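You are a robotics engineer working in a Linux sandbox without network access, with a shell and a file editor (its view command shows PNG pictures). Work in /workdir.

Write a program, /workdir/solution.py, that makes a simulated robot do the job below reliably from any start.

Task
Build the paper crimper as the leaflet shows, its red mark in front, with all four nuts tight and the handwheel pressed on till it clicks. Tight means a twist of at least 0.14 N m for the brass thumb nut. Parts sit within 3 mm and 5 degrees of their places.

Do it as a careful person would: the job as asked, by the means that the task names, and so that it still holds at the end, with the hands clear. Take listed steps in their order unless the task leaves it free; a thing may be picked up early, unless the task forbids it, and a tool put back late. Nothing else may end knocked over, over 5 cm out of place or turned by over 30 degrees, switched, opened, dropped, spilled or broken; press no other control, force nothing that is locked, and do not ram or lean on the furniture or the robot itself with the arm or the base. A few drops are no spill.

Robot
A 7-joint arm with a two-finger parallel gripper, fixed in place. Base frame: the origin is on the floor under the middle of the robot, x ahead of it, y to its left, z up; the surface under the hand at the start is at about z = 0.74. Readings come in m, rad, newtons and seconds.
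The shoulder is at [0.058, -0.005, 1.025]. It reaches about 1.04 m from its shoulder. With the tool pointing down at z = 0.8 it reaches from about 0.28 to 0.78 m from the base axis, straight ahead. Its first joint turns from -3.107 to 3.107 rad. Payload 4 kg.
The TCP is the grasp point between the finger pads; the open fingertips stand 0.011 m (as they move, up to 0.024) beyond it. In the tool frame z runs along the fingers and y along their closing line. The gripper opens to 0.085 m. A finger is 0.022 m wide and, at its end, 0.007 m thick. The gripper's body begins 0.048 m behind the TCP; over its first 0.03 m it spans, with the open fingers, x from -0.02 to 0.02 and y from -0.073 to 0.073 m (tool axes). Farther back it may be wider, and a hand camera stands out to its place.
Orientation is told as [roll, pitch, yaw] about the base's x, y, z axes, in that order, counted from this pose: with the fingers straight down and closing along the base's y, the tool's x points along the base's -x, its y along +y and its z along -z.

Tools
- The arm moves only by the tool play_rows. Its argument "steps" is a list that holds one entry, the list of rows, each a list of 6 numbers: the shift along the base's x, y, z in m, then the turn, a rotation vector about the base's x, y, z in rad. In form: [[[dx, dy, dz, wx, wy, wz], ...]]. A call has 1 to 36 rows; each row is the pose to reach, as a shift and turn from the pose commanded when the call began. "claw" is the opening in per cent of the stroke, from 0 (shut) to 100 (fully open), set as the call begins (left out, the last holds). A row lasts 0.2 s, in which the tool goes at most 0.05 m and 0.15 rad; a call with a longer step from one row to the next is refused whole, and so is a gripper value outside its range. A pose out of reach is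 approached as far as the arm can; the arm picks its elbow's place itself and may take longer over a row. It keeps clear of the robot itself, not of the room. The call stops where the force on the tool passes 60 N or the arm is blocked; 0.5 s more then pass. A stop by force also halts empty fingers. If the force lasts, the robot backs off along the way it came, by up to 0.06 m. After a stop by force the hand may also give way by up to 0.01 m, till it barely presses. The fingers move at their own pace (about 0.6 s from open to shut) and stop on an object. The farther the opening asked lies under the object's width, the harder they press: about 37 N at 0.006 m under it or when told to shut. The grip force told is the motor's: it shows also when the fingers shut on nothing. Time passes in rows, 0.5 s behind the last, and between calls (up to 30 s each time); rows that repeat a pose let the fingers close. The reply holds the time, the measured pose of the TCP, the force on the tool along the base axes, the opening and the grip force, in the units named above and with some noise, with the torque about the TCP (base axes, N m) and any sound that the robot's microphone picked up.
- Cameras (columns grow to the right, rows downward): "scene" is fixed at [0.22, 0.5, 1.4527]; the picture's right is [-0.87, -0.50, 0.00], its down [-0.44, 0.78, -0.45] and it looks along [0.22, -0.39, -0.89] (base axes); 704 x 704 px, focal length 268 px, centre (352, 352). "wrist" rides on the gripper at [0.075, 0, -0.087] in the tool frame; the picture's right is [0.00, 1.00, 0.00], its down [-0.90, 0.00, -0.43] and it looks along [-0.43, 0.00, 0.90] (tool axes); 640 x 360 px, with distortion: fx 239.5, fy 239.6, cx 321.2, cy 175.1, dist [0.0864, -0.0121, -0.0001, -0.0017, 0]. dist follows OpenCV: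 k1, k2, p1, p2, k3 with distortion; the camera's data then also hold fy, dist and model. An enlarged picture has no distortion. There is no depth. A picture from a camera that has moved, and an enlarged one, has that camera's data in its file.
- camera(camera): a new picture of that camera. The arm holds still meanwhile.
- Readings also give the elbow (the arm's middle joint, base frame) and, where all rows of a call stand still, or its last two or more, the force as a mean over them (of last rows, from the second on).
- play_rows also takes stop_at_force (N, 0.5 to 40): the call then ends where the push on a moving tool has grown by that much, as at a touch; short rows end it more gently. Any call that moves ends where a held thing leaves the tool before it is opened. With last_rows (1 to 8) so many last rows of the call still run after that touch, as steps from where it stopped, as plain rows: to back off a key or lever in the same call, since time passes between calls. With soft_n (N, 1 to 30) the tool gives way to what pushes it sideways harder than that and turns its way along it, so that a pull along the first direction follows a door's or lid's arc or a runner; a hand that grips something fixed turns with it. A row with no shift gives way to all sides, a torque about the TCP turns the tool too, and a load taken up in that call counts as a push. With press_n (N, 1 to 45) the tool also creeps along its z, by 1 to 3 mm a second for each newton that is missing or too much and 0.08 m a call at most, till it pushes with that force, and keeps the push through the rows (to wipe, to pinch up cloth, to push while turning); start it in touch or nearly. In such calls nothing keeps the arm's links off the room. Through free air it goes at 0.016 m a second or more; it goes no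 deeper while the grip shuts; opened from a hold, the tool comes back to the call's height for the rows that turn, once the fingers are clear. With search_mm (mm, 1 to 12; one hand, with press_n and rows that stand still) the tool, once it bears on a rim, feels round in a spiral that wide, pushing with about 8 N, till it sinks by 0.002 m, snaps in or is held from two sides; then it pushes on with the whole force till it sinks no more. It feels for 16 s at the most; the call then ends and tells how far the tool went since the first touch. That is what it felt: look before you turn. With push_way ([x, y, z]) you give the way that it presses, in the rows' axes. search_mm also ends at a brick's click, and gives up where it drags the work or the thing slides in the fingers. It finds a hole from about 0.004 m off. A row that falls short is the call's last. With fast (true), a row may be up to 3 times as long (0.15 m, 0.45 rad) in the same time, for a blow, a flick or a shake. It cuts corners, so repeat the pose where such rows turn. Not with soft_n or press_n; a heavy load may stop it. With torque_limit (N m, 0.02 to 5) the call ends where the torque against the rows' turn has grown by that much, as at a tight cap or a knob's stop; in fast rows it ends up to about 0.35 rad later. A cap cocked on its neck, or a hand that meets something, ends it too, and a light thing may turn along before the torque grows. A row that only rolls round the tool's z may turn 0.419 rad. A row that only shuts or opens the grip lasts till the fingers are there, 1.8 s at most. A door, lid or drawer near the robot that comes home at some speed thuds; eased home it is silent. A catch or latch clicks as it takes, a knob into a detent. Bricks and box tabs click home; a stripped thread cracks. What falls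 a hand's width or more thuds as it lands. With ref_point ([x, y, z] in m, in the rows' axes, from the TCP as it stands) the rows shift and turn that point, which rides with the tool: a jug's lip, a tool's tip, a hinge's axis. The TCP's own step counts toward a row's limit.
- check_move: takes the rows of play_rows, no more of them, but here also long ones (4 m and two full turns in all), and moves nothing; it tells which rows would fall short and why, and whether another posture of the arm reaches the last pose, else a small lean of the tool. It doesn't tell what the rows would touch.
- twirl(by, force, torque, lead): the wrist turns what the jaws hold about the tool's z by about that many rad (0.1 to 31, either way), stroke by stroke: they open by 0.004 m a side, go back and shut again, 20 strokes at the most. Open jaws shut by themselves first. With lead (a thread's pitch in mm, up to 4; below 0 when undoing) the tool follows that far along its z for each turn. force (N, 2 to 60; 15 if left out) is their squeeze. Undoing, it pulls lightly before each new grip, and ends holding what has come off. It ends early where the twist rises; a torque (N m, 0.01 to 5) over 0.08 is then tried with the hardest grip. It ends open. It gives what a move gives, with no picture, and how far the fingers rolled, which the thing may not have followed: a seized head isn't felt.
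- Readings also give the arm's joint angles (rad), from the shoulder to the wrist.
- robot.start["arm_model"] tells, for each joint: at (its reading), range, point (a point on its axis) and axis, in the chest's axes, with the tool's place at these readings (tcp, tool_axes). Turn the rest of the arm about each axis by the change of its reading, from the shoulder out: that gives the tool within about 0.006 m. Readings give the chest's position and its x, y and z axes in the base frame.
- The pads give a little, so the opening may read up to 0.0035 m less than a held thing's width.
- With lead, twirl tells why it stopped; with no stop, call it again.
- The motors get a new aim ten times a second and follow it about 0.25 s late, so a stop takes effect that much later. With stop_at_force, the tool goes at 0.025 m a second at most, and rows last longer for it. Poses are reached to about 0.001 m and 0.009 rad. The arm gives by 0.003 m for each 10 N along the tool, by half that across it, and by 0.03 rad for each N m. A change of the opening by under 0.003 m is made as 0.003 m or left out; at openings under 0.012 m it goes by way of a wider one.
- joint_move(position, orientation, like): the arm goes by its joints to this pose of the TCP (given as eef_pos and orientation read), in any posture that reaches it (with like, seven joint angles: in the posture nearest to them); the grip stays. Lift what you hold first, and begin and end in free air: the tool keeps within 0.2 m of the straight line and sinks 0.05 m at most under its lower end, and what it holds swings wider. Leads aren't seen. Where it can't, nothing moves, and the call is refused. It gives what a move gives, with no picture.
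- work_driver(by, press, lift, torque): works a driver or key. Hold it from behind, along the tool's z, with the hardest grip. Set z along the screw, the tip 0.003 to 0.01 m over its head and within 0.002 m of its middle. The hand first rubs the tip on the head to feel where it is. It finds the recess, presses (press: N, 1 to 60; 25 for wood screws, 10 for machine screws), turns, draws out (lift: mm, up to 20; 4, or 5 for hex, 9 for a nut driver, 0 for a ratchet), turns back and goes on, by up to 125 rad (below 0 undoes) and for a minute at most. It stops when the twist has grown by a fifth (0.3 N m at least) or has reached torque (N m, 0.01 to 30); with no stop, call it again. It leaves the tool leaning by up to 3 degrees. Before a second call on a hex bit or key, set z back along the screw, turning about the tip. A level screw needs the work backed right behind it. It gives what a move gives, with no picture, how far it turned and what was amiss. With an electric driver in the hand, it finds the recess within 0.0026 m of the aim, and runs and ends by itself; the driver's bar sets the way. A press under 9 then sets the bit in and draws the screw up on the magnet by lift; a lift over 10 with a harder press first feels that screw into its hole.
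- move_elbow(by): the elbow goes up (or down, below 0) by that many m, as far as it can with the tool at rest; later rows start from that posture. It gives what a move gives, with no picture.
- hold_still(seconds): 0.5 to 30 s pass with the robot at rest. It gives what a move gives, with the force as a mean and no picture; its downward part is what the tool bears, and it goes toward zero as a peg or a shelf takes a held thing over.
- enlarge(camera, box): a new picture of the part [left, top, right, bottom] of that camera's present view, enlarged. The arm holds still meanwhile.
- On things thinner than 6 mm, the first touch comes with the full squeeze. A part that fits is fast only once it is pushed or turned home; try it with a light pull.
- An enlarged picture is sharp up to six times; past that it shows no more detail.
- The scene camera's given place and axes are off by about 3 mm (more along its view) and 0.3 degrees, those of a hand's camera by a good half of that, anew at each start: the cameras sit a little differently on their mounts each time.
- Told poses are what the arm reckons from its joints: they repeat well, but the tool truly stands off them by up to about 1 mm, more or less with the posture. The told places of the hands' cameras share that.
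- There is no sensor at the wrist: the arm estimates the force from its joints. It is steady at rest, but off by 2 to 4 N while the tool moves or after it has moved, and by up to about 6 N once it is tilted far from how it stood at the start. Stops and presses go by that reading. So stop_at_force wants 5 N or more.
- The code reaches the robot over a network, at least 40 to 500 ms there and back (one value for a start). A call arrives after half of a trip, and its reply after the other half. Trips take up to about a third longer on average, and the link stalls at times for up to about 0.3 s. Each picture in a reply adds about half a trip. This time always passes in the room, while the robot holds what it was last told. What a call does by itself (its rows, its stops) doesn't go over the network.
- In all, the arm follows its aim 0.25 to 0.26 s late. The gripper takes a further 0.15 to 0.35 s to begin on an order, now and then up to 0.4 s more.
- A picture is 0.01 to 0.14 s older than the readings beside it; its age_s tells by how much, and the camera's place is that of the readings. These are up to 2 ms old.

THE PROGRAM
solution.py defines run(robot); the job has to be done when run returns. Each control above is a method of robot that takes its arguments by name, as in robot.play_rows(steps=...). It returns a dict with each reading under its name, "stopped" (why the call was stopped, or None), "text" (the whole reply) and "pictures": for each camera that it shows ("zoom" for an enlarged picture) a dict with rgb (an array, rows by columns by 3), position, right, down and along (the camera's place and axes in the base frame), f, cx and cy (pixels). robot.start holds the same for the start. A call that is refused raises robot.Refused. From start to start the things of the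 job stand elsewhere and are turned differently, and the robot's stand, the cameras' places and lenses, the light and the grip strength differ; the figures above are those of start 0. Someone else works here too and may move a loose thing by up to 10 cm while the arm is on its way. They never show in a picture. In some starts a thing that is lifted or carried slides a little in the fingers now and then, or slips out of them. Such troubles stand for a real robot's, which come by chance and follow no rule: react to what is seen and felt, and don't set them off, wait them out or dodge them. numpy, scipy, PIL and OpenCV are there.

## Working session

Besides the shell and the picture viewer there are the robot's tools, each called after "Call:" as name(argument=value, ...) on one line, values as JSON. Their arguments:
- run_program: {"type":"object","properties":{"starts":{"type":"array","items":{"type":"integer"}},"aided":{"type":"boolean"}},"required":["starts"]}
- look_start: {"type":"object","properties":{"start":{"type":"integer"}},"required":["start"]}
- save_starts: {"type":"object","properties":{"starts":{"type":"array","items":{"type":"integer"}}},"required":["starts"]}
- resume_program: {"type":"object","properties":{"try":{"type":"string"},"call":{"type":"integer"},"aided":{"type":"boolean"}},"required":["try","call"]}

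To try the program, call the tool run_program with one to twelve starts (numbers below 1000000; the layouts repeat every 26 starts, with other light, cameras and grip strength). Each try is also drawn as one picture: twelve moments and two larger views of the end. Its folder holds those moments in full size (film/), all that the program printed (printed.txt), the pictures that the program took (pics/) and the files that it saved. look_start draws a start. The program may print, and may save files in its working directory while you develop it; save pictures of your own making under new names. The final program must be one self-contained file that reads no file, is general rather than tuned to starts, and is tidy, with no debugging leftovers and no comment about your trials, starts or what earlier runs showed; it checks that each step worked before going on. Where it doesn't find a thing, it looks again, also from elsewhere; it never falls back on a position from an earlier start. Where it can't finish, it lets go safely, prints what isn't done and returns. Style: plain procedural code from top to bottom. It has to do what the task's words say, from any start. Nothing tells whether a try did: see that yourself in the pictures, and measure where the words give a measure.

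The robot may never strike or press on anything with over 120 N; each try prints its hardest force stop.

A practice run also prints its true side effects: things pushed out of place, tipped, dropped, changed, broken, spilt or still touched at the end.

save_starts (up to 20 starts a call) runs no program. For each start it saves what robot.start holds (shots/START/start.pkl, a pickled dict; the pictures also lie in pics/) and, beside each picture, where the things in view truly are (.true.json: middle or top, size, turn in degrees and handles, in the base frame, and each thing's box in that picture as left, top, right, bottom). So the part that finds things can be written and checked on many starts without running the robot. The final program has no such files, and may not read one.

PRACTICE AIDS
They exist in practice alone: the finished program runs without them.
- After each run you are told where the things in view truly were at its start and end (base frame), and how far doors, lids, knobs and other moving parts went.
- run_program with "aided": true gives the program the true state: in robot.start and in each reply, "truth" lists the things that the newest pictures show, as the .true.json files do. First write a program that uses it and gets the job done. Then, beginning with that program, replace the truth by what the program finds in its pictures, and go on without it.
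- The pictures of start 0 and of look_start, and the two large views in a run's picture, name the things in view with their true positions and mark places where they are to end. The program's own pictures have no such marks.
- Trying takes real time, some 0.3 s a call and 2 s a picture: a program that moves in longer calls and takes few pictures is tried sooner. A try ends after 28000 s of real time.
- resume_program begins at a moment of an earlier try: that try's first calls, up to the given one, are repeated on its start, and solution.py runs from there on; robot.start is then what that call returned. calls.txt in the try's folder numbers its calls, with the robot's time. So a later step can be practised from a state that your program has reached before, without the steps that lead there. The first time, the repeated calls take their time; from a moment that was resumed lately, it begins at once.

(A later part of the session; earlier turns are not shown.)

```bash
cd /workdir && cat src/c_vision.py src/d_arm.py
```

```text
# ---------------------------------------------------------------- pictures

def camera_pose(picture):
    pose = shift(1000 * np.asarray(picture["position"]))
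    axes = np.transpose([picture["right"], picture["down"], picture["along"]])
    pose[:3, :3] = Rotation.from_matrix(axes).as_matrix()
    return pose


def make_view(picture, correction=SAME, screens=()):
    """A picture without distortion; screens are solids that may hide things in it."""
    image = cv2.GaussianBlur(np.asarray(picture["rgb"], np.float32), (0, 0), 0.8)
    return dict(image=image, told=camera_pose(picture), camera=camera_pose(picture) @ correction, f=picture["f"],
                centre=np.array([picture["cx"], picture["cy"]]) - 0.5, screens=list(screens), cast=np.zeros(2))


def project(view, points):
    local = apply(inverse(view["camera"]), points)
    depth = np.maximum(local[..., 2:], 1.0)
    return view["f"] * local[..., :2] / depth + view["centre"], depth[..., 0]


def inside(view, pixels, margin=3):
    height, width = view["image"].shape[:2]
    return ((pixels >= margin) & (pixels < (width - margin, height - margin))).all(axis=-1)


def sample(image, pixels):
    return cv2.remap(image, pixels.astype(np.float32), None, cv2.INTER_LINEAR, borderMode=cv2.BORDER_REPLICATE)


def tint_of(colours):
    return np.log((colours[..., ::2] + 6) / (colours[..., 1:2] + 6))


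def likeness(colours, cast, name):
    """From 0 to 1: how near the colours are to the named tint."""
    tint, (pale, deep) = tint_of(colours) - cast, np.array(TINTS[name])
    nearest = pale + np.clip((tint - pale) @ (deep - pale) / np.sum((deep - pale) ** 2), 0, 1)[..., None] * (deep - pale)
    leeway = 0.035 + 0.14 * np.linalg.norm(nearest, axis=-1)
    return np.clip(2 - np.linalg.norm(tint - nearest, axis=-1) / leeway, 0, 1)


def colour_cast(colours, name):
    """The camera's colour cast, from colours that mostly have the named tint."""
    return np.median(tint_of(colours).reshape(-1, 2), axis=0) - np.mean(TINTS[name], axis=0)


def colour_match(view, kind, pose, screens=()):
    """The share of the thing's body that has its colour, less where its surroundings have it too."""
    body = SHAPES[kind]["solids"][0][0]
    rim = cv2.convexHull(project(view, apply(pose, body))[0].astype(np.float32))[:, 0]
    rim = np.vstack([np.linspace(a, b, 5)[1:] for a, b in zip(rim, np.roll(rim, 1, axis=0))])
    middle, depth = project(view, pose[:3, 3])
    shares = []
    for pixels in (np.vstack([middle + part * (rim - middle) for part in (0.45, 0.65, 0.85)]),
                   rim + unit(rim - middle) * 5 * view["f"] / depth):
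        points = apply(view["camera"], depth * np.c_[(pixels - view["centre"]) / view["f"], np.ones(len(pixels))])
        pixels = pixels[inside(view, pixels) & ~hidden(points, view["camera"][:3, 3], view["screens"] + list(screens), 0)]
        if len(pixels) == 0:
            return shares[0] if shares else 0.0
        shares.append(likeness(sample(view["image"], pixels[None]), view["cast"], SHAPES[kind]["tint"]).mean())
    return shares[0] * (1 if SHAPES[kind]["tint"] == "cream" else min(1, 1.3 - 1.2 * shares[1]))


def edges_in_sight(view, shape, pose, screens):
    """The edge samples that the view shows: points, pixels, directions there, and pixels per mm."""
    eye = view["camera"][:3, 3]
    points, tangents = outline(shape, apply(inverse(pose), eye))
    points, tangents = apply(pose, points), tangents @ pose[:3, :3].T
    pixels, depth = project(view, points)
    keep = inside(view, pixels) & ~hidden(points, eye, view["screens"] + list(screens), 0.7)
    along = unit(project(view, points + 0.1 * tangents)[0] - pixels)
    return points[keep], pixels[keep], along[keep], view["f"] / depth[keep]


def match_edges(view, shape, pose, reach, screens=()):
    """Pairs the edge samples in sight with the picture's edges within about `reach`.

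    Gives the samples, the directions in which they are off, by how much, and their weights.
    """
    points, pixels, along, scale = edges_in_sight(view, shape, pose, screens)
    if len(points) < 4:
        return np.zeros((0, 3)), np.zeros((0, 3)), np.zeros(0), np.zeros(0)
    across = along[:, ::-1] * (-1, 1)
    spread = max(1.5, reach * np.median(scale))
    flutes = np.linalg.norm(apply(inverse(pose), points)[:, :2], axis=1) - shape.get("core", np.inf)
    leeway = (scale * np.maximum(flutes, 0))[:, None]
    offsets = np.arange(-np.ceil(2 * spread + leeway.max()) - 2, np.ceil(2 * spread + leeway.max()) + 3)
    profile = np.mean([sample(view["image"], (pixels + slide * along)[:, None] + offsets[:, None] * across[:, None])
                       for slide in (-2, 0, 2)], axis=0)
    slope = np.linalg.norm(profile[:, 2:] - profile[:, :-2], axis=2)
    left, middle, right = slope[:, :-2], slope[:, 1:-1], slope[:, 2:]
    contrast = (middle / (np.linalg.norm(profile[:, 2:-2], axis=2) + 40)) ** 2
    strength = np.where((middle > left) & (middle >= right), contrast / (contrast + 0.05 ** 2), 0)
    where = offsets[2:-2] + np.clip(0.5 * (left - right) / np.minimum(left - 2 * middle + right, -1e-6), -1, 1)
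    where -= np.clip(where, -leeway, leeway)
    best = np.arange(len(points)), np.argmax(strength * np.exp(-0.5 * (where / spread) ** 2), axis=1)
    gap, strength = where[best], strength[best]
    ways = np.c_[across, -(across * (pixels - view["centre"])).sum(1) / view["f"]] @ view["camera"][:3, :3].T
    return points, ways, gap / scale, strength / (1 + (gap / (0.6 * spread)) ** 2) ** 2


def edge_noise(view, pose, reach):
    return 0.8 * max(reach, 1.5 * project(view, pose[:3, 3])[1] / view["f"])


REACHES = (4, 3, 2, 1.5, 1, 0.7, 0.5, 0.35, 0.35)


def fit(views, shape, guess, slack, axes=SAME, screens=(), start=None, reaches=REACHES):
    """The pose near the guess at which the shape's edges match best, and how well (0 to 1).

    slack tells how far off the guess may be, along and about the three axes.
    """
    basis = np.kron(np.eye(2), axes[:3, :3])
    prior = basis @ np.diag(np.r_[slack[:3], np.radians(slack[3:])] ** -2.0) @ basis.T
    pose = guess if start is None else start
    for reach in reaches:
        matrix, pull, weights = prior.copy(), prior @ step_between(pose, guess), []
        for view in views:
            points, ways, gaps, weight = match_edges(view, shape, pose, reach, screens)
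            rows = np.c_[ways, np.cross(points - pose[:3, 3], ways)]
            trust = weight / edge_noise(view, pose, reach) ** 2
            matrix += rows.T @ (rows * trust[:, None])
            pull += rows.T @ (trust * gaps)
            weights.append(weight)
        pose = nudged(pose, np.linalg.solve(matrix, pull))
    weights = np.concatenate(weights)
    return pose, float(weights.sum() / max(len(weights), 30))


def evidence(view, kind, pose, screens=()):
    """From 0 to 1: how surely the view shows the thing there, by its colour and its edges every way."""
    _, ways, _, weight = match_edges(view, SHAPES[kind], pose, 0.5, screens)
    ways = unit(ways @ view["camera"][:3, :2])
    shares = (ways @ spokes(Z, 16)[:8, :2].T) ** 4
    weakest = (weight @ shares / (shares.sum(axis=0) + 1)).min()
    return np.sqrt(weakest * weight.sum() / max(len(weight), 30) * min(1, colour_match(view, kind, pose, screens) / 0.7) ** 2)


def doubled(directions):
    """Directions as doubled-angle vectors, weighted so that rare ones count as much as common ones."""
    angle = 2 * np.arctan2(directions[:, 1], directions[:, 0])
    vectors = np.c_[np.cos(angle), np.sin(angle)]
    weights = 1 / (np.exp(3 * (vectors @ vectors.T - 1)).mean(axis=1) + 0.1)
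    return vectors * weights[:, None] / weights.sum()


def likely_poses(view, shape, guess, slack, span, axes=SAME, screens=(), turns=40, most=4):
    """The guess turned within the slack and shifted across the view, in the ways that match best."""
    depth = project(view, guess[:3, 3])[1]
    scale = min(1, 1.4 * depth / view["f"])
    field = np.dstack(edge_field(cv2.resize(view["image"], None, fx=scale, fy=scale, interpolation=cv2.INTER_AREA)))
    steps = np.arange(-span, span + 0.1, max(1, span / 20))
    offsets = np.array(list(itertools.product(steps, steps)))
    spins = np.random.default_rng(0).uniform(-2, 2, (turns, 3)) * np.radians(slack[3:]) @ axes[:3, :3].T
    found = []
    for spin in np.vstack([np.zeros(3), spins]):
        pose = nudged(guess, np.r_[0, 0, 0, spin])
        _, pixels, along, _ = edges_in_sight(view, shape, pose, screens)
        if len(pixels) > 10:
            shifted = scale * (pixels[:, None] + 0.5 + offsets * view["f"] / depth) - 0.5
            score = np.einsum("ijk,ik->j", sample(field, shifted), doubled(along))
            found.append((score.max(), shift(view["camera"][:3, :2] @ offsets[score.argmax()]) @ pose))
    return [pose for _, pose in sorted(found, key=lambda pair: -pair[0])[:most]]


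def top_view(view, plane, extent, pitch):
    """The picture laid on a level plane, within the extent: the image, and its first pixel's pose."""
    height, width = view["image"].shape[:2]
    camera = inverse(plane) @ view["camera"]
    rays = np.c_[([(0, 0), (width, 0), (0, height), (width, height)] - view["centre"]) / view["f"], np.ones(4)]
    rays = rays @ camera[:3, :3].T
    reached = camera[:2, 3] + rays[:, :2] * camera[2, 3] / np.maximum(-rays[:, 2:], 0.01)
    low, high = np.clip([reached.min(axis=0), reached.max(axis=0)], -np.asarray(extent), extent)
    x, y = np.meshgrid(np.arange(low[0], high[0] + pitch, pitch), np.arange(low[1], high[1] + pitch, pitch))
    pixels = project(view, apply(plane, np.dstack([x, y, 0 * x])))[0]
    return sample(view["image"], pixels), inside(view, pixels), plane @ shift(*low, 0)


def edge_field(image, blur=1.0, faint=0.035):
    """Edge directions as doubled-angle vectors, of length near 1 on any clear edge."""
    smooth = cv2.GaussianBlur(image, (0, 0), blur)
    dx, dy = (cv2.Sobel(smooth, -1, *order) / 4 for order in ((1, 0), (0, 1)))
    xx, xy, yy = (dx * dx).sum(2), (dx * dy).sum(2), (dy * dy).sum(2)
    floor = (faint * (np.linalg.norm(smooth, axis=2) + 40)) ** 2
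    return (yy - xx) / (xx + yy + floor), -2 * xy / (xx + yy + floor)


def sightings(view, kind, rest, period, ground, extent, pitch=1.0, most=6):
    """Scores and poses at which the top outline and the colour of a thing on the ground show best."""
    shape, lying = SHAPES[kind], resting(kind, rest, 0)
    points, tangents = outline(shape, apply(inverse(lying), 1e5 * Z))
    points, tangents = apply(lying, points), tangents @ lying[:3, :3].T
    level = np.percentile(points[:, 2], 60 if kind != "base" else 10)
    points, tangents = (values[np.abs(points[:, 2] - level) < (16 if "round" in shape else 4)] for values in (points, tangents))
    image, valid, origin = top_view(view, ground @ shift(level * Z), extent, pitch)
    colour = likeness(image, view["cast"], shape["tint"]) * valid
    if colour.sum() * pitch ** 2 < 60:
        return []
    layers = [(layer * valid).astype(np.float32) for layer in (*edge_field(image), colour)]
    size = int(np.linalg.norm(points[:, :2], axis=1).max() / pitch) + 2
    angles = np.linspace(0, period, int(np.ceil(period / min(15, 140 / size))), endpoint=False)
    best, best_angle = np.zeros(valid.shape, np.float32), np.zeros(valid.shape)
    for angle in angles:
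        x, y = np.round(apply(turn(Z, angle), points)[:, :2] / pitch + size).astype(int).T
        double = doubled(apply(turn(Z, angle), tangents))
        kernels = np.zeros((3, 2 * size + 1, 2 * size + 1), np.float32)
        np.add.at(kernels[0], (y, x), double[:, 0])
        np.add.at(kernels[1], (y, x), double[:, 1])
        body = apply(turn(Z, angle) @ lying, shape["solids"][0][0])[:, :2] / pitch + size
        cv2.fillConvexPoly(kernels[2], cv2.convexHull(np.round(body).astype(np.int32)), 1)
        kernels[2] /= kernels[2].sum()
        cosine, sine, coloured = (cv2.filter2D(layer, -1, kernel, borderType=cv2.BORDER_CONSTANT)
                                  for layer, kernel in zip(layers, kernels))
        score = (cosine + sine + 0.1) * coloured
        best_angle[score > best] = angle
        best = np.maximum(best, score)
    peaks = np.argwhere((best == maximum_filter(best, max(9, size // 2))) & (best > 0.2))
    found = [(best[row, column], origin @ shift(pitch * column, pitch * row, -level) @ turn(Z, best_angle[row, column]) @ lying)
             for row, column in peaks]
    return sorted(found, key=lambda pair: -pair[0])[:most]


# ---------------------------------------------------------------- the arm
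# The dict "cell" holds the robot, its latest readings and all that is known about the things.

UPPER_ARM, FOREARM, WRIST_TO_TCP, REACH, STROKE = 420.8, 314.4, 309.5, 728, 85
DOWN = turn(Y, 180)

# A finger is given from the middle of its pad's front edge, the rest of the hand from the TCP.
FINGER = [box((-11, 0, -37.5), (11, 6.6, 0)), prism(7.5, [(6, -3), (13, -6), (32, -46), (6, -46)]),
          box((-19.5, 1, -80), (19.5, 32, -43))]
PALM = [box((-20, -64, -95), (20, 64, -54)), rod(46, -310, -78), box((40, -22, -115), (100, 22, -72)),
        box((30, -48, -180), (85, 48, -148)), box((-68, -20, -150), (-30, 20, -98))]
FINGER_SKIN = np.vstack([skin(solid, spacing) for solid, spacing in zip(FINGER, (3, 3, 6))])
PALM_SKIN = np.vstack([skin(solid, spacing) for solid, spacing in zip(PALM, (6, 14, 6, 10, 8))])


class Trouble(Exception):
    """A step has not gone as planned."""


def fingertip(width):
    """How far the fingertips stand beyond the TCP at an opening."""
    return np.sqrt(57.5 ** 2 - (width / 2 - 5.5) ** 2) - 33


def finger_poses(width):
    return [turn(Z, angle) @ shift(0, width / 2, fingertip(width)) for angle in (0, 180)]


@functools.lru_cache
def hand_points(width):
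    """Points on the fingers, on the links that join them to the palm, and on the rest of the hand."""
    joints = (width / 2 + 7.5, fingertip(width) - 45), (13, -78)
    link = skin(prism(19.5, [(y + dy, z + dz) for y, z in joints for dy, dz in 7 * spokes(Z, 8)[:, :2]]), 5)
    return np.vstack([apply(pose, FINGER_SKIN) for pose in finger_poses(width)] + [link, link * (1, -1, 1), PALM_SKIN])


def take_in(cell, reply):
    tool = shift(1000 * np.asarray(reply["eef_pos"]))
    tool[:3, :3] = Rotation.from_euler("xyz", reply["orientation"]).as_matrix()
    cell.update(tool=tool @ DOWN, width=1000 * reply["gripper_width"], force=np.asarray(reply["ft_force"]),
                last_joint=np.degrees(reply["joint angles"][-1]))
    return reply


def wrist_from_shoulder(cell, tool):
    return apply(tool, -WRIST_TO_TCP * Z) - cell["shoulder"]


def stance(cell, tool, winding=0):
    """Splits the tool's orientation into a heading and a lean (a rotation vector, rad).

    Also gives how far the wrist is wound from the middle of its range, where the camera is on the
    side away from the robot; of all such angles the one nearest to the winding given.
    """
    spin = Rotation.from_matrix((tool @ DOWN)[:3, :3] @ np.diag([-1, -1, 1]))
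    azimuth = heading(wrist_from_shoulder(cell, tool))
    winding += wrap(2 * heading(spin.as_quat()[[3, 2]]) - azimuth - winding)
    return azimuth + winding, (Rotation.from_euler("z", -azimuth - winding, degrees=True) * spin).as_rotvec(), winding


def tool_at(position, facing, lean=(0, 0, 0)):
    """The tool pointing down but for the lean, with its camera on the side that it faces."""
    return shift(position) @ turn(Z, facing) @ turn(np.degrees(lean), 1) @ OVERTURNED


def strain(cell, tool):
    """How awkward a pose is for the arm: about 0 if it is easy, infinite if it is out of reach."""
    out = wrist_from_shoulder(cell, tool)
    span = np.linalg.norm(out)
    if not 260 < span <= REACH:
        return np.inf
    rise = np.arcsin(out[2] / span) - np.arccos((span ** 2 + FOREARM ** 2 - UPPER_ARM ** 2) / (2 * span * FOREARM))
    forearm = (np.cos(rise) * unit(out * (1, 1, 0)) + np.sin(rise) * Z) @ tool[:3, :3]
    bend, winding = angle_between(forearm, Z), max(abs(heading(forearm)), abs(stance(cell, tool)[2]))
    if not 15 < bend < 114 or winding > 165:
        return np.inf
    return (winding / 110) ** 4 + (max(0, span - 700) / 18) ** 2 + (max(0, 35 - bend) / 12) ** 2


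def within_reach(cell, tool, pivot=None):
    """The tool leaned outward about the pivot (its fingertips, if none is given) as far as it must."""
    out = wrist_from_shoulder(cell, tool)
    pivot = apply(tool, 20 * Z) if pivot is None else pivot
    leaned, angle = tool, 0
    while np.linalg.norm(wrist_from_shoulder(cell, leaned)) > REACH and angle < 25:
        angle += max(0.1, (np.linalg.norm(wrist_from_shoulder(cell, leaned)) - REACH) / 7)
        leaned = shift(pivot) @ turn(unit(np.cross(out, Z)), angle) @ shift(-pivot) @ tool
    return leaned


def leg(cell, start, end, pace=45.0):
    """Poses, one for each row, from start to end, turning the way that the wrist has room for."""
    first = np.r_[start[:3, 3], np.hstack(stance(cell, start, cell["last_joint"])[:2])]
    last = np.r_[end[:3, 3], np.hstack(stance(cell, end)[:2])]
    if abs(wrap(last[3] - first[3])) < 12:
        last[3] = first[3] + wrap(last[3] - first[3])
    change = last - first
    swing = np.hypot(np.radians(change[3]), np.linalg.norm(change[4:]))
    count = int(max(np.linalg.norm(change[:3]) / pace, swing / 0.135)) + 1
    return [tool_at(at[:3], at[3], at[4:]) for at in np.linspace(first, last, count + 1)[1:]]


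def play(cell, poses, opening=None, **options):
    """Takes the tool through the poses; tells why it stopped short, if it did."""
    if opening is not None:
        options["claw"] = float(np.clip(100 * opening / STROKE, 0, 100))
    start = cell["tool"]
    for first in range(0, len(poses), 36):
        rows = [(step_between(start, pose) / (1000, 1000, 1000, 1, 1, 1)).tolist() for pose in poses[first:first + 36]]
        try:
            reply = take_in(cell, cell["robot"].play_rows(steps=[rows], **options))
        except cell["robot"].Refused as refusal:
            raise Trouble(f"a move was refused: {refusal}")
        if reply["stopped"]:
            return reply["stopped"]
        start = poses[first:first + 36][-1]
    return None


def check_arrival(cell, goal, stopped):
    off = step_between(cell["tool"], goal)
    if np.linalg.norm(off[:3]) > 4 or np.linalg.norm(off[3:]) > 0.05:
        raise Trouble(f"the hand did not get there ({stopped or 'out of reach'})")


def move(cell, goal, pace=45.0, opening=None, **options):
    check_arrival(cell, goal, play(cell, leg(cell, cell["tool"], goal, pace), opening, **options))


def set_opening(cell, opening):
    play(cell, [cell["tool"]], opening)


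def raised(cell, tool):
    """The tool lifted, if need be, till it and its load clear everything on the mat."""
    points = np.vstack([apply(pose, FINGER[0][0]) for pose in finger_poses(0) + finger_poses(STROKE)] + [corners_of(PALM)])
    if cell["held"]:
        points = np.vstack([points, corners_of(solids_of(cell["held"]["kind"], cell["held"]["grip"]))])
    return shift(max(0, cell["base"][2, 3] + STUD_TOP + 14 - apply(tool, points)[:, 2].min()) * Z) @ tool


def travel(cell, goal, opening=None):
    """Goes up, across and down to the goal."""
    start = cell["tool"]
    poses = [start]
    above = [within_reach(cell, raised(cell, pose)) for pose in (start, goal)]
    across = [within_reach(cell, raised(cell, pose)) for pose in leg(cell, *above, 40)]
    for pose in [above[0], above[0]] + across + [above[1], goal]:
        gap = step_between(poses[-1], pose)
        count = int(np.linalg.norm(gap[:3]) / 48) + 1
        poses += [nudged(poses[-1], gap * (i + 1) / count) for i in range(count)]
    check_arrival(cell, goal, play(cell, poses[1:], opening))
```

```bash
cd /workdir && cat src/e_look.py
```

```text
# ---------------------------------------------------------------- looking

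ABOVE_FINGERS = [138, 0, 502, 205]
SURE = 0.45
STATIONS = [[(0, 135), (260, 135), (260, -60), (0, -60), (-260, -60), (-260, 135)],
            [(-380, 220), (-380, 30), (-130, 40), (130, 40), (380, 30), (330, 220)]]
PAD_CORNERS = [((11, 0, -5), (11, 0, -37.5)), ((11, 6.6, -5), (11, 6.6, -37.5)), ((-11, 0, -5), (-11, 0, -37.5)),
               ((11, 0, -37.5), (11, 6.6, -37.5)), ((11, 0, -37.5), (-11, 0, -37.5)), ((6, 0, 0), (-6, 0, 0))]
PAD = dict(edges=np.vstack([line(a, b, X, -Y, spacing=1.5) for a, b in PAD_CORNERS]), solids=[])


def crimper(cell):
    """The base and the parts that are on it so far."""
    built = [dict(kind=step["kind"], pose=cell["base"] @ step["pose"]) for step in cell["built"]]
    return [dict(kind="base", pose=cell["base"])] + built


def solids_in(things):
    return [solid for thing in things for solid in solids_of(thing["kind"], thing["pose"])]


def wrist_view(cell, frame):
    picture = cell["robot"].enlarge(camera="wrist", box=frame)["pictures"]["zoom"]
    cell["tool"] = camera_pose(picture) @ inverse(cell["mount"])
    fingers = [solid for pose in finger_poses(cell["width"]) for solid in placed(FINGER, cell["tool"] @ pose)]
    return dict(make_view(picture, cell["correction"], fingers), cast=cell["cast"], tool=cell["tool"])


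def view_of(cell, points, margin):
    """An enlarged wrist picture of the points and a margin round them."""
    pixels, depth = project(dict(cell["lens"], camera=cell["tool"] @ cell["mount"]), points)
    margin = margin * cell["lens"]["f"] / np.median(depth)
    low, high = np.clip([pixels.min(axis=0) - margin, pixels.max(axis=0) + margin], 0, (640, 320))
    size = np.array([16, 9]) * np.clip(((high - low) / (16, 9)).max(), 6.7, 36)
    corner = np.clip((low + high - size) / 2, 0, (640, 360) - size)
    return wrist_view(cell, [int(v) for v in np.r_[corner, corner + size]])


def viewpoint(cell, target, distance, facing, ray=(0, -0.29, 1)):
    """A pose from which the wrist camera sees the target along its ray, as steeply as it can."""
    aim = cell["mount"] @ shift(distance * unit(np.array(ray)))
    for lean in (10, 20, 30, 40):
        tool = tool_at((0, 0, 0), facing, -np.radians(lean) * Y)
        tool = shift(target - (tool @ aim)[:3, 3]) @ tool
        if strain(cell, tool) < 8:
            break
    return within_reach(cell, tool)


def best_sighting(view, kind, ground, extent, pitch, slack, reaches):
    found = [(SAME, 0)]
    for _, guess in sightings(view, kind, SAME, 180, ground, extent, pitch, 3):
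        pose, match = fit([view], SHAPES[kind], guess, slack, reaches=reaches)
        found.append((pose, match * colour_match(view, kind, pose)))
    return max(found, key=lambda pair: pair[1])


def find_mat(cell, picture):
    """Finds the mat and the base roughly in the scene picture; tells whether both showed."""
    view = make_view(picture)
    view["cast"] = colour_cast(view["image"], "cream")
    reaches = (12, 8, 6, 4, 3, 2, 2)
    mat, match = best_sighting(view, "mat", shift(TABLE_HEIGHT * Z), (1200, 1200), 8, (20, 20, 2, 0.2, 0.2, 5), reaches)
    if match < 0.2:
        return False
    cell["mat"] = mat @ turn(Z, 0 if mat[:2, 1] @ mat[:2, 3] > 0 else 180) @ shift(MAT[2] / 2 * Z)
    cell["base"], match = best_sighting(view, "base", cell["mat"], MAT[:2] / 2 + 80, 3, (8, 8, 2, 0.2, 0.2, 5), reaches[2:])
    cell["leaflet"] = find_leaflet(view, cell["mat"])
    return match > 0.2


def find_leaflet(view, mat):
    """The place behind the mat at which the leaflet's outline shows best."""
    field = cv2.GaussianBlur(np.dstack(edge_field(view["image"], 0.5, 0.02)), (0, 0), 1.0)
    edges = SHAPES["leaflet"]["edges"]
    spots = np.array(list(itertools.product(range(-160, 200, 6), range(172, 330, 5), [-MAT[2]])))
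    found = []
    for angle in range(-16, 17, 2):
        points = apply(mat, apply(turn(Z, angle), edges[:, :3]) + spots[:, None])
        pixels = project(view, points)[0]
        along = project(view, points + edges[:, 3:6] @ (mat @ turn(Z, angle))[:3, :3].T)[0] - pixels
        double = 2 * np.arctan2(along[..., 1], along[..., 0])
        score = (sample(field, pixels) * np.dstack([np.cos(double), np.sin(double)])).sum(2).mean(1)
        found.append((score.max(), mat @ shift(spots[score.argmax()]) @ turn(Z, angle)))
    return max(found, key=lambda pair: pair[0])[1]


def solve_mount(cell, base_views, finger_view):
    """Corrects the wrist camera's place and the base's pose together; tells how well the base matches."""
    base, correction = cell["base"], SAME
    prior = np.diag(np.r_[20, 20, 10, np.radians([0.1, 0.1, 10]), 1.5, 1.5, 3, np.radians([0.3, 0.3, 0.3])] ** -2.0)
    level = shift(base[:3, 3]) @ turn(Z, heading(base[:, 0]))
    for reach in (6, 6, 4) + REACHES + REACHES[-2:]:
        matrix, pull, weights = prior.copy(), prior @ np.r_[step_between(base, level), step_between(correction, SAME)], []
        sights = [(view, SHAPES["base"], base, 1) for view in base_views]
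        sights += [(finger_view, PAD, finger_view["tool"] @ pose, 0) for pose in finger_poses(cell["width"])]
        for view, shape, pose, is_base in sights:
            view.update(camera=view["told"] @ correction, screens=view["screens"] if is_base else [])
            near = reach if is_base else reach / 2
            points, ways, gaps, weight = match_edges(view, shape, pose, near)
            told = view["told"][:3, :3]
            rows = np.c_[is_base * ways, is_base * np.cross(points - base[:3, 3], ways),
                         -ways @ told, -np.cross(points - view["camera"][:3, 3], ways) @ told]
            trust = weight / edge_noise(view, pose, max(near, 1)) ** 2
            matrix += rows.T @ (rows * trust[:, None])
            pull += rows.T @ (trust * gaps)
            weights.append(weight)
        step = np.linalg.solve(matrix, pull)
        base, correction = nudged(base, step[:6]), nudged(correction, step[6:])
    cell.update(base=shift(base[:3, 3]) @ turn(Z, heading(base[:, 0])), correction=correction)
    return np.concatenate(weights[:len(base_views)]).mean()


def with_mark_in_front(views, base):
    """The base's pose, turned round if the red mark shows on its other side."""
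    mark = np.array([[(x, -70, 0) for x in range(-25, 26, 5)]])

    def redness(pose):
        return np.mean([tint_of(sample(view["image"], project(view, apply(pose, mark))[0]))[..., 0] for view in views])

    return max((base, base @ turn(Z, 180)), key=redness)


def calibrate(cell, views, finger_view):
    slack = (8, 8, 5, 0.1, 0.1, 2)
    guesses = likely_poses(views[1], SHAPES["base"], cell["base"], slack, 30, turns=12)
    rough, _ = max((fit(views, SHAPES["base"], guess, slack, reaches=(6, 4, 3, 2, 1.5, 1.5)) for guess in guesses),
                   key=lambda pair: pair[1])
    cell["base"] = with_mark_in_front(views, rough)
    match = solve_mount(cell, views, finger_view)
    rise = cell["base"][2, 3] - PLATE[2] - cell["mat"][2, 3]
    cell["mat"] = shift(rise * Z) @ shift(cell["mat"][:3, 3]) @ turn(Z, heading(cell["mat"][:, 0]))
    cell["leaflet"] = shift(rise * Z) @ cell["leaflet"]
    spots = np.array([[(x, y, 0) for x in range(-340, 341, 20) for y in range(-140, 141, 20)]])
    spots = apply(cell["mat"], spots[:, distances(apply(cell["mat"], spots[0]), solids_of("base", cell["base"])) > 20])
    colours = [sample(view["image"], pixels)[inside(view, pixels)] for view in views for pixels in [project(view, spots)[0]]]
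    cell["cast"] = colour_cast(np.vstack(colours), "mat")
    return match > 0.45


def floor_under(cell, points):
    """The height of the plate, the mat or the table, whichever lies under each point."""
    height = np.full(np.shape(points)[:-1], cell["mat"][2, 3] - MAT[2])
    for frame, size in ((cell["mat"], MAT), (cell["base"], PLATE)):
        height = np.where((np.abs(apply(inverse(frame), points)[..., :2]) < size[:2] / 2).all(axis=-1), frame[2, 3], height)
    return height


def levelled(kind, pose):
    """The pose tipped into the nearest way in which the thing can lie on a level surface."""
    up = pose[2, :3]
    ups = [sign * axis for axis in (X, Y, Z) for sign in (-1, 1)]
    if "round" in SHAPES[kind]:
        ups = [Z, -Z, unit(up * (1, 1, 0))]
    nearest = pose[:3, :3] @ max(ups, key=lambda axis: axis @ up)
    return nudged(pose, np.r_[0, 0, 0, unit(np.cross(nearest, Z)) * np.radians(angle_between(nearest, Z))])


def unspun(kind, pose):
    """A round thing that lies is spun about its axis till its x points down."""
    if "round" in SHAPES[kind] and abs(pose[2, 2]) < 0.9:
        return pose @ turn(Z, heading(-pose[2, :2]))
    return pose


def locate(cell, view, kind, guess, screens):
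    """The thing as it shows at about the guess; lying level, unless a tilt matches clearly better."""
    shape = SHAPES[kind]
    free, _ = fit([view], shape, guess, (4, 4, 3, 10, 10, 8), screens=screens, reaches=REACHES[2:])
    level = shift(shape.get("perch", 0) * Z) @ resting(kind, levelled(kind, free), floor_under(cell, free[:3, 3]))
    ray = free[:3, 3] - view["camera"][:3, 3]
    level[:2, 3] += ray[:2] * (level[2, 3] - free[2, 3]) / ray[2]
    level, _ = fit([view], shape, level, (3, 3, 0.03, 0.01, 0.01, 5), screens=screens, reaches=REACHES[2:])
    on_an_edge = np.ptp(floor_under(cell, corners_of(solids_of(kind, free)))) > 0
    things = [dict(kind=kind, pose=unspun(kind, pose), score=evidence(view, kind, pose, screens)) for pose in (level, free)]
    return things[0] if things[0]["score"] > things[1]["score"] - (0.03 if on_an_edge else 0.12) else things[1]


def overlap(a, b):
    """Whether two things seen would take up the same room."""
    if np.linalg.norm(a["pose"][:3, 3] - b["pose"][:3, 3]) > 230:
        return False
    for one, other in ((a, b), (b, a)):
        core = 0.7 * SHAPES[one["kind"]]["edges"][::3, :3] * np.array([[[0.0]], [[0.5]], [[1.0]]])
        if distances(apply(one["pose"], core.reshape(-1, 3)), solids_of(other["kind"], other["pose"])).min() < 0:
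            return True
    return False


def identify(cell, view, kind, guess, span, screens, enough):
    """The thing as it shows within the span round the guess, with the evidence for it as its score."""
    shape = SHAPES[kind]
    best = locate(cell, view, kind, guess, screens)
    if best["score"] < enough or "ends differ" in shape:
        slack, axes = ((0, 0, 0, 0, 0, 6), SAME) if "round" in shape else ((0, 0, 0, 20, 8, 4), guess)
        for pose, handicap in [(guess, 0), (guess @ OVERTURNED, 0.03)][:1 + ("ends differ" in shape)]:
            for start in likely_poses(view, shape, pose, slack, span, axes, screens, 12 if "round" in shape else 50):
                thing = locate(cell, view, kind, start, screens)
                best = thing if thing["score"] - handicap > best["score"] else best
    return best


def things_in(cell, views, wanted):
    """The loose things that the views show best, at most the wanted number of each kind."""
    taken, things = crimper(cell), []
    screens = solids_in(taken)
    for kind, count in wanted.items():
        found = []
        for rest, period in SHAPES[kind]["rests"]:
            guesses = [(score, guess, view) for view in views for score, guess in
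                       sightings(view, kind, rest, period, cell["mat"], MAT[:2] / 2 + 170, SHAPES[kind]["pitch"])]
            for _, guess, view in sorted(guesses, key=lambda entry: -entry[0])[:4 * count + 4]:
                sure = [thing for thing in found if thing["score"] > SURE]
                if any(overlap(dict(kind=kind, pose=guess), other) for other in taken + things + sure):
                    continue
                if len(sure) < count and colour_match(view, kind, guess, screens) > 0.3:
                    thing = identify(cell, view, kind, guess, 20 if "roller" in kind else 10, screens, 0.65)
                    pixels = project(view, apply(thing["pose"], SHAPES[kind]["edges"][:, :3]))[0]
                    thing["score"] *= inside(view, pixels).mean()
                    rivals = [other for other in found if overlap(thing, other)]
                    if (thing["score"] > max([0.3] + [rival["score"] for rival in rivals])
                            and not any(overlap(thing, other) for other in taken + things)):
                        found = [other for other in found if not overlap(thing, other)] + [thing]
            if sum(thing["score"] > SURE for thing in found) >= count:
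                break
        things += sorted(found, key=lambda thing: -thing["score"])[:count]
    return things


def get_bearings(cell):
    """Finds the mat, the leaflet and the base, and the wrist camera's true place on the hand."""
    for sweep in (0, -60, 110):
        if sweep:
            move(cell, turn(Z, sweep) @ cell["tool"])
        if not find_mat(cell, cell["robot"].camera(camera="scene")["pictures"]["scene"]):
            continue
        middle, side, views = cell["base"][:3, 3], np.copysign(1, cell["last_joint"]), []
        for angle, distance in ((80, 285), (0, 250), (-80, 285)):
            travel(cell, viewpoint(cell, middle, distance, heading(middle) + side * angle), STROKE)
            views.append(wrist_view(cell, ABOVE_FINGERS))
        travel(cell, viewpoint(cell, middle, 270, heading(middle), (0, 0.2, 1)), 40)
        pads = np.vstack([apply(cell["tool"] @ pose, FINGER[0][0]) for pose in finger_poses(cell["width"])])
        if calibrate(cell, views, view_of(cell, pads, 4)):
            return
    raise Trouble("the base was not found")


def holders_of(thing):
    """The cradles of a roller or the chocks of the wheel, as they stand at the start."""
    if "roller" in thing["kind"]:
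        boxes = [box((0, -13, z - 6), (17, 13, z + 6)) for z in (-73, 73)]
    elif thing["kind"] == "handwheel":
        boxes = [box((13, y - 5, -9), (25, y + 5, 9)) for y in (-25, 25)]
    else:
        boxes = []
    return placed(boxes, thing["pose"])


def survey(cell):
    """Looks all over the mat and round it, and from further off too while a part is missing."""
    wanted = {kind: count - sum(step["kind"] == kind for step in cell["built"]) for kind, count in KIT.items()}
    wanted = {kind: count for kind, count in wanted.items() if count}
    views = []
    for stations in STATIONS:
        for x, y in stations:
            travel(cell, viewpoint(cell, apply(cell["mat"], (x, y, 0)), 350, heading(cell["mat"][:, 1])), STROKE)
            views.append(wrist_view(cell, ABOVE_FINGERS))
        mat, match = fit(views, SHAPES["mat"], cell["mat"] @ shift(-MAT[2] / 2 * Z), (6, 6, 0.01, 0.001, 0.001, 1),
                         reaches=(10, 8, 6, 4, 3, 2, 1.5, 1))
        if match > 0.3:
            cell["mat"] = mat @ shift(MAT[2] / 2 * Z)
        cell["loose"] = things_in(cell, views, wanted)
        if sum(thing["score"] > 0.35 for thing in cell["loose"]) == sum(wanted.values()):
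            break
    if cell["holders"] is None:
        cell["holders"] = [solid for thing in cell["loose"] for solid in holders_of(thing)]
```

```bash
cd /workdir && cat src/f_plan.py src/g_pick.py
```

```text
# ---------------------------------------------------------------- the leaflet's steps
# entry: how far before its place a part first meets the crimper. way: how it goes on from there.
# catch: over what distance it may then catch. anchor: the part that it goes onto, if not the base.

def step_for(name, kind, pose, entry, **more):
    return dict(dict(name=name, kind=kind, pose=pose, entry=entry, way=-Z, catch=5, anchor=None, steepest=62), **more)


SIDES = {"left": -1, "right": 1}
ENDS = {"front": -1, "rear": 1}
FRONT_TABLE = step_for("front feed table", "feed table", shift(0, -44, 20.5), PIN_TOP)
GOLD_ROLLER = step_for("gold roller", "gold roller", shift(0, 0, 58.5) @ ON_END, 21)
STEPS = [
    *(step_for(f"lower {side} block", "bearing block", shift(75 * x, 0, 16) @ turn(Z, 90), 86, catch=18)
      for side, x in SIDES.items()),
    step_for("silver roller", "silver roller", shift(0, 0, 26.5) @ ON_END, 21),
    FRONT_TABLE,
    step_for("rear feed table", "feed table", shift(0, 44, 20.5), PIN_TOP),
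    *(step_for(f"upper {side} block", "bearing block", shift(75 * x, 0, 48) @ turn(Z, 90), 54, catch=18)
      for side, x in SIDES.items()),
    GOLD_ROLLER,
    *(step_for(f"{side} cap", "bearing cap", shift(75 * x, 0, 68) @ turn(Z, 90), 22, catch=18)
      for side, x in SIDES.items()),
    *(step_for(f"{end} {side} nut", "thumb nut", shift(75 * x, 24 * y, 77.5), 14, steepest=1)
      for side, x in SIDES.items() for end, y in ENDS.items()),
    step_for("handwheel", "handwheel", shift(105, 0, 58.5) @ ON_END, 14, way=-X, anchor=GOLD_ROLLER),
    *(step_for(f"{side} peg", "guide peg", shift(42 * x, -44, 48), 12, anchor=FRONT_TABLE) for side, x in SIDES.items()),
]


# ---------------------------------------------------------------- choosing a grasp
# A hold: the turns about the part's z from closing along its y, the width, half the size of what
# the pads touch, the points aimed at, how far the fingertips go past them, and a cost.

ALL_ROUND = range(0, 360, 15)
MIDDLE = [(0, 0, 0)]
HOLDS = {
    "bearing block": [((0, 180), 16, (35, 16), MIDDLE, (0, -5), 0),
                      ((90, 270), 70, (8, 16), [(0, 0, 0), (0, 0, 8)], (5, 2, -1), 1.5)],
    "bearing cap": [((90, 270), 70, (8, 4), MIDDLE, (2.5, 1), 0),
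                    ((0, 180), 16, (35, 4), [(0, 0, 0), (-27, 0, 0), (27, 0, 0)], (2.5, 1), 1.5)],
    "feed table": [((0, 180), 40, (58, 20.5), MIDDLE, (-6, -11, -13.5), 0)],
    "silver roller": [(ALL_ROUND, 31, (0, 66), MIDDLE, (8, 5), 0)],
    "gold roller": [(ALL_ROUND, 31, (0, 66), MIDDLE, (8, 5), 0)],
    "thumb nut": [(ALL_ROUND, 22, (0, 5.5), MIDDLE, (2.5, 0), 0)],
    "handwheel": [(ALL_ROUND, 50, (0, 7), MIDDLE, (8, 5, 2), 0)],
    "guide peg": [(ALL_ROUND, 14, (0, 7), [(0, 0, 0), (0, 0, 3)], (4.5, 2, 0), 0)],
}


@functools.lru_cache
def grasps(kind):
    """Every way to hold a part: the tool's pose in the part's frame, the width, and a cost."""
    found = []
    for angles, width, (x, z), aims, pasts, cost in HOLDS[kind]:
        face = np.array(list(itertools.product(np.linspace(-x, x, 15), [0], np.linspace(-z, z, 15))))
        spins = [turn(Z, angle) for angle in angles]
        for aim, past, lean in itertools.product(aims, pasts, range(0, 360, 5)):
            tool = shift(aim) @ turn(Y, lean) @ OVERTURNED @ shift((past - fingertip(width)) * Z)
            touched = apply(inverse(tool), face)
            bite = min(16, fingertip(width) - touched[np.abs(touched[:, 0]) < 10, 2].min())
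            if bite > 3.5:
                found += [dict(grasp=spin @ tool, width=width, cost=cost + 12 / bite) for spin in spins]
    return found


def alike_poses(kind, pose):
    """The poses in which the part would look the same."""
    spins = [turn(Z, angle) for angle in (ALL_ROUND if "round" in SHAPES[kind] else (0, 180))]
    flips = [SAME] if kind == "bearing block" or "ends differ" in SHAPES[kind] else [SAME, OVERTURNED]
    return [pose @ flip @ spin for flip in flips for spin in spins]


def obstacles(cell, but=None):
    leaflet = [(corners, planes - (0, 0, 0, 10)) for corners, planes in solids_of("leaflet", cell["leaflet"])]
    return solids_in(crimper(cell) + [thing for thing in cell["loose"] if thing is not but]) + cell["holders"] + leaflet


def reach_cost(cell, tool, most_lean):
    reached = within_reach(cell, tool)
    lean = angle_between(reached[:3, 2], tool[:3, 2])
    return strain(cell, reached) + 1.5 * lean if lean <= most_lean else np.inf


def room_cost(cell, tool, width, gaps, solids, least):
    """How cramped the hand is at the pose, with the best of the gaps beside the part; and that gap."""
    tool = within_reach(cell, tool)
    shut = apply(tool, hand_points(width))
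    options = [(np.inf, None)]
    for gap in gaps:
        points = np.vstack([shut, apply(tool, hand_points(min(STROKE, width + gap)))])
        low = points[points[:, 2] < cell["base"][2, 3] + 2]
        if (low[:, 2] - floor_under(cell, low) < 1).any():
            continue
        points = np.vstack([points, points[points[:, 2] < cell["base"][2, 3] + STUD_TOP] + 12 * Z])
        room = distances(points, solids, 10.0).min()
        if room > least:
            options.append((6 / (room + 1 - least) + 6 / gap, gap))
        if room == 10:
            break
    return min(options, key=lambda option: option[0])


def near(solids, point):
    return [solid for solid in solids if distances(point[None], [solid], 250.0)[0] < 250]


def tilt_cost(tools, steepest):
    tilt = np.degrees(np.arccos(np.clip(-tools[..., 2, 2], -1, 1)))
    return np.where(tilt <= steepest, (tilt / 22) ** 2 + tilt / 30, np.inf)


def best_goal(cell, option, goals, steepest, solids, known):
    """Of the goals the one to which a part so held is best brought: the cost, the goal, the gap to let go."""
    best = np.inf, None, None
    tools = np.array(goals) @ option["grasp"]
    for goal, tool, cost in zip(goals, tools, tilt_cost(tools, steepest)):
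        if cost < best[0]:
            facts = known.setdefault((tool.round(2) + 0.0).tobytes(), {})
            if "reach" not in facts:
                facts["reach"] = reach_cost(cell, tool, 3)
            if cost + facts["reach"] + 2 < best[0]:
                if "room" not in facts:
                    facts["room"], facts["gap"] = room_cost(cell, tool, option["width"], (8, 4), solids, 0.2)
                best = min(best, (cost + facts["reach"] + facts["room"], goal, facts["gap"]), key=lambda entry: entry[0])
    return best


def plan_for(cell, thing, goals, steepest, limit=40):
    """A good way to take the thing to one of the goals, or None if all cost more than the limit."""
    solids = obstacles(cell, thing)
    here, there = near(solids, thing["pose"][:3, 3]), near(solids, goals[0][:3, 3])
    options = grasps(thing["kind"])
    tools = np.array([option["grasp"] for option in options])
    least_after = np.min([tilt_cost(goal @ tools, steepest) for goal in goals], axis=0)
    least_before = tilt_cost(thing["pose"] @ tools, 62) + [option["cost"] for option in options]
    best, known = None, {}
    for i in np.argsort(least_before + least_after):
        if least_before[i] + least_after[i] + 3 >= limit:
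            break
        before = least_before[i] + reach_cost(cell, thing["pose"] @ tools[i], 12)
        if before + least_after[i] + 2.5 < limit:
            after, goal, release = best_goal(cell, options[i], goals, steepest, there, known)
            if before + after + 1.2 < limit:
                cost, gap = room_cost(cell, thing["pose"] @ tools[i], options[i]["width"], (14, 7), here, 1.0)
                if before + after + cost < limit:
                    limit = before + after + cost
                    best = dict(options[i], thing=thing, cost=limit, goal=goal, gap=gap, release=release)
    return best


def free_spot(cell, kind, but=None):
    """Poses for a part set down in its usual way where the mat is clear and handy."""
    spots = apply(cell["mat"], list(itertools.product(range(-290, 291, 10), range(-90, 91, 10), [6])))
    room = distances(spots, obstacles(cell, but), 120.0)
    spot = spots[np.argmax(room - 0.2 * np.abs(np.linalg.norm(spots[:, :2], axis=1) - 520))]
    rest = resting(kind, shift(spot) @ SHAPES[kind]["rests"][0][0], cell["mat"][2, 3])
    flips = alike_poses(kind, SAME)[::len(ALL_ROUND) if "round" in SHAPES[kind] else 2]
    return [shift(spot) @ turn(Z, angle) @ shift(-spot) @ rest @ flip for angle in range(0, 360, 30) for flip in flips]


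def choose_plan(cell, step, thing):
    """How to get the thing to the step's place: at once, or by first setting it down nearby."""
    best = plan_for(cell, thing, alike_poses(step["kind"], cell["base"] @ step["pose"]), step["steepest"])
    if best:
        best["direct"] = True
    if step["kind"] != "guide peg" and (not best or best["cost"] > 24):
        plan = plan_for(cell, thing, free_spot(cell, step["kind"], thing), 62, best["cost"] - 10 if best else 40)
        best = dict(plan, direct=False) if plan else best
    return best


# ---------------------------------------------------------------- picking up and setting down

SQUEEZE = 8


def feel_to(cell, goal, pace, force, opening=None, pivot=None):
    """Goes to the goal unless the hand meets that force; tells whether it went all the way."""
    poses = [within_reach(cell, pose, pivot) for pose in leg(cell, cell["tool"], goal, pace)]
    return not play(cell, poses, opening, stop_at_force=force)


def holding(cell):
    return bool(cell["held"]) and abs(cell["width"] - cell["held"]["width"] + 1.5) < 3


def look_closely(cell, thing, span):
    """Measures a loose thing from where the hand is."""
    screens = solids_in(crimper(cell) + [other for other in cell["loose"] if other is not thing])
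    view = view_of(cell, corners_of(solids_of(thing["kind"], thing["pose"])), span + 4)
    seen = identify(cell, view, thing["kind"], thing["pose"], span, screens, 0.7)
    show(view, "look", [(seen["kind"], seen["pose"])], screens, f"{seen['score']:.2f} moved {step_between(thing['pose'], seen['pose'])[:3]}")  # DEV
    if seen["score"] < 0.35:
        raise Trouble(f"the {thing['kind']} is not where it was")
    thing.update(seen)


def between_pads(kind, grip):
    """A part's pose in the hand once the pads have squared it up and centred it."""
    across = grip[1, :3]
    if "round" in SHAPES[kind]:
        square = unit(across * (1, 1, 0))
    else:
        square = np.round(across)
    square = grip[:3, :3] @ square
    return nudged(grip, np.r_[0, -grip[1, 3], 0, np.cross(square, Y)])


def pick_up(cell, plan):
    """Takes the plan's thing; gives False, with the hand above it, if it no longer lies as planned."""
    thing, width, planned = plan["thing"], plan["width"], plan["thing"]["pose"]
    opening = min(STROKE, width + plan["gap"])
    grasp = within_reach(cell, planned @ plan["grasp"])
    top = corners_of(solids_of(thing["kind"], planned))[:, 2].max()
    back = (top + 22 - apply(grasp, fingertip(opening) * Z)[2]) / -grasp[2, 2]
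    travel(cell, within_reach(cell, grasp @ shift(-back * Z)), opening)
    look_closely(cell, thing, 6)
    change = step_between(planned, thing["pose"])
    if "round" in SHAPES[thing["kind"]]:
        change[3:] = unit(np.cross(planned[:3, 2], thing["pose"][:3, 2])) * np.radians(angle_between(planned[:3, 2], thing["pose"][:3, 2]))
    if np.linalg.norm(change[:3]) > 4 or np.linalg.norm(change[3:]) > 0.2:
        return False
    thing["pose"] = nudged(planned, change)
    grasp = within_reach(cell, thing["pose"] @ plan["grasp"])
    for left, pace in ((back - 16, 5), (4, 4), (0, 2)):
        if not feel_to(cell, grasp @ shift(-left * Z), pace, 10):
            raise Trouble(f"the fingers met something on the way to the {thing['kind']}")
    grip = between_pads(thing["kind"], inverse(cell["tool"]) @ thing["pose"])
    set_opening(cell, width - SQUEEZE)
    cell["held"] = dict(kind=thing["kind"], grip=grip, width=width)
    if not holding(cell):
        raise Trouble(f"the fingers missed the {thing['kind']}")
    cell["loose"] = [other for other in cell["loose"] if other is not thing]
    if not feel_to(cell, shift(15 * Z) @ cell["tool"], 5, 20):
        raise Trouble(f"the {thing['kind']} did not come free")
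    return True


def held_pose(cell):
    return cell["tool"] @ cell["held"]["grip"]


def measure_grip(cell):
    """Looks at the part in the hand; that it has slid is believed the less readily the further."""
    kind = cell["held"]["kind"]
    if not holding(cell):
        raise Trouble(f"the {kind} slipped out of the fingers")
    view = view_of(cell, corners_of(solids_of(kind, held_pose(cell))), 12)
    shape, tool, guess, slack = SHAPES[kind], cell["tool"], held_pose(cell), (3, 0.2, 3, 0.3, 10, 0.3)
    poses = [fit([view], shape, guess, (0.6, 0.2, 0.3, 0.3, 1, 0.3), tool, reaches=REACHES[4:])[0]]
    for start in [guess] + likely_poses(view, shape, guess, slack, 10, tool, turns=24):
        poses.append(fit([view], shape, guess, slack, tool, start=start, reaches=REACHES[1:])[0])
    slides = [np.linalg.norm(step_between(guess, pose) * (1, 1, 1, 20, 20, 20)) for pose in poses]
    scores = [evidence(view, kind, pose) - 0.07 * np.sqrt(min(slide, 5)) for pose, slide in zip(poses, slides)]
    pose = poses[np.argmax(scores)]
    show(view, "grip", [(kind, pose)], (), f"{max(scores):.2f} #{np.argmax(scores)} change {step_between(cell['held']['grip'], inverse(tool) @ pose) * (1, 1, 1, 57.3, 57.3, 57.3)}")  # DEV
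    cell["held"]["grip"] = inverse(tool) @ pose


def let_go(cell, gap):
    """Opens the fingers by the gap and draws them back off the part."""
    part = dict(kind=cell["held"]["kind"], pose=held_pose(cell), score=1.0)
    set_opening(cell, cell["held"]["width"] + gap)
    cell["held"] = None
    feel_to(cell, cell["tool"] @ shift(-28 * Z), 5, 15)
    return part


def set_down(cell, goal):
    travel(cell, within_reach(cell, shift(20 * Z) @ goal @ inverse(cell["held"]["grip"])))
    measure_grip(cell)
    tool = goal @ inverse(cell["held"]["grip"])
    if feel_to(cell, shift(3 * Z) @ tool, 5, 8):
        feel_to(cell, shift(-1 * Z) @ tool, 1, 5)
    cell["loose"].append(let_go(cell, 10))


def roominess(cell, thing):
    return distances(apply(thing["pose"], SHAPES[thing["kind"]]["edges"][::4, :3]), obstacles(cell, thing)).min()


def fetch(cell, step):
    """Picks up a part for the step, held so that it can be put on; gives the plan for that."""
    things = [thing for thing in cell["loose"] if thing["kind"] == step["kind"]]
    things.sort(key=lambda thing: -roominess(cell, thing) - 50 * (thing["score"] > SURE))
    for thing in things:
        for _ in range(5):
            spot = thing["pose"][:3, 3]
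            travel(cell, raised(cell, viewpoint(cell, spot, 200, heading(spot), (0, -0.15, 1))), STROKE)
            look_closely(cell, thing, 10)
            plan = choose_plan(cell, step, thing)
            log("plan", plan and {k: v for k, v in plan.items() if k in ("width", "cost", "gap", "release", "direct")})  # DEV
            if not plan:
                break
            if pick_up(cell, plan):
                if plan["direct"]:
                    return plan
                set_down(cell, plan["goal"])
                thing = cell["loose"][-1]
    raise Trouble(f"no {step['kind']} was found that the hand can take")
```

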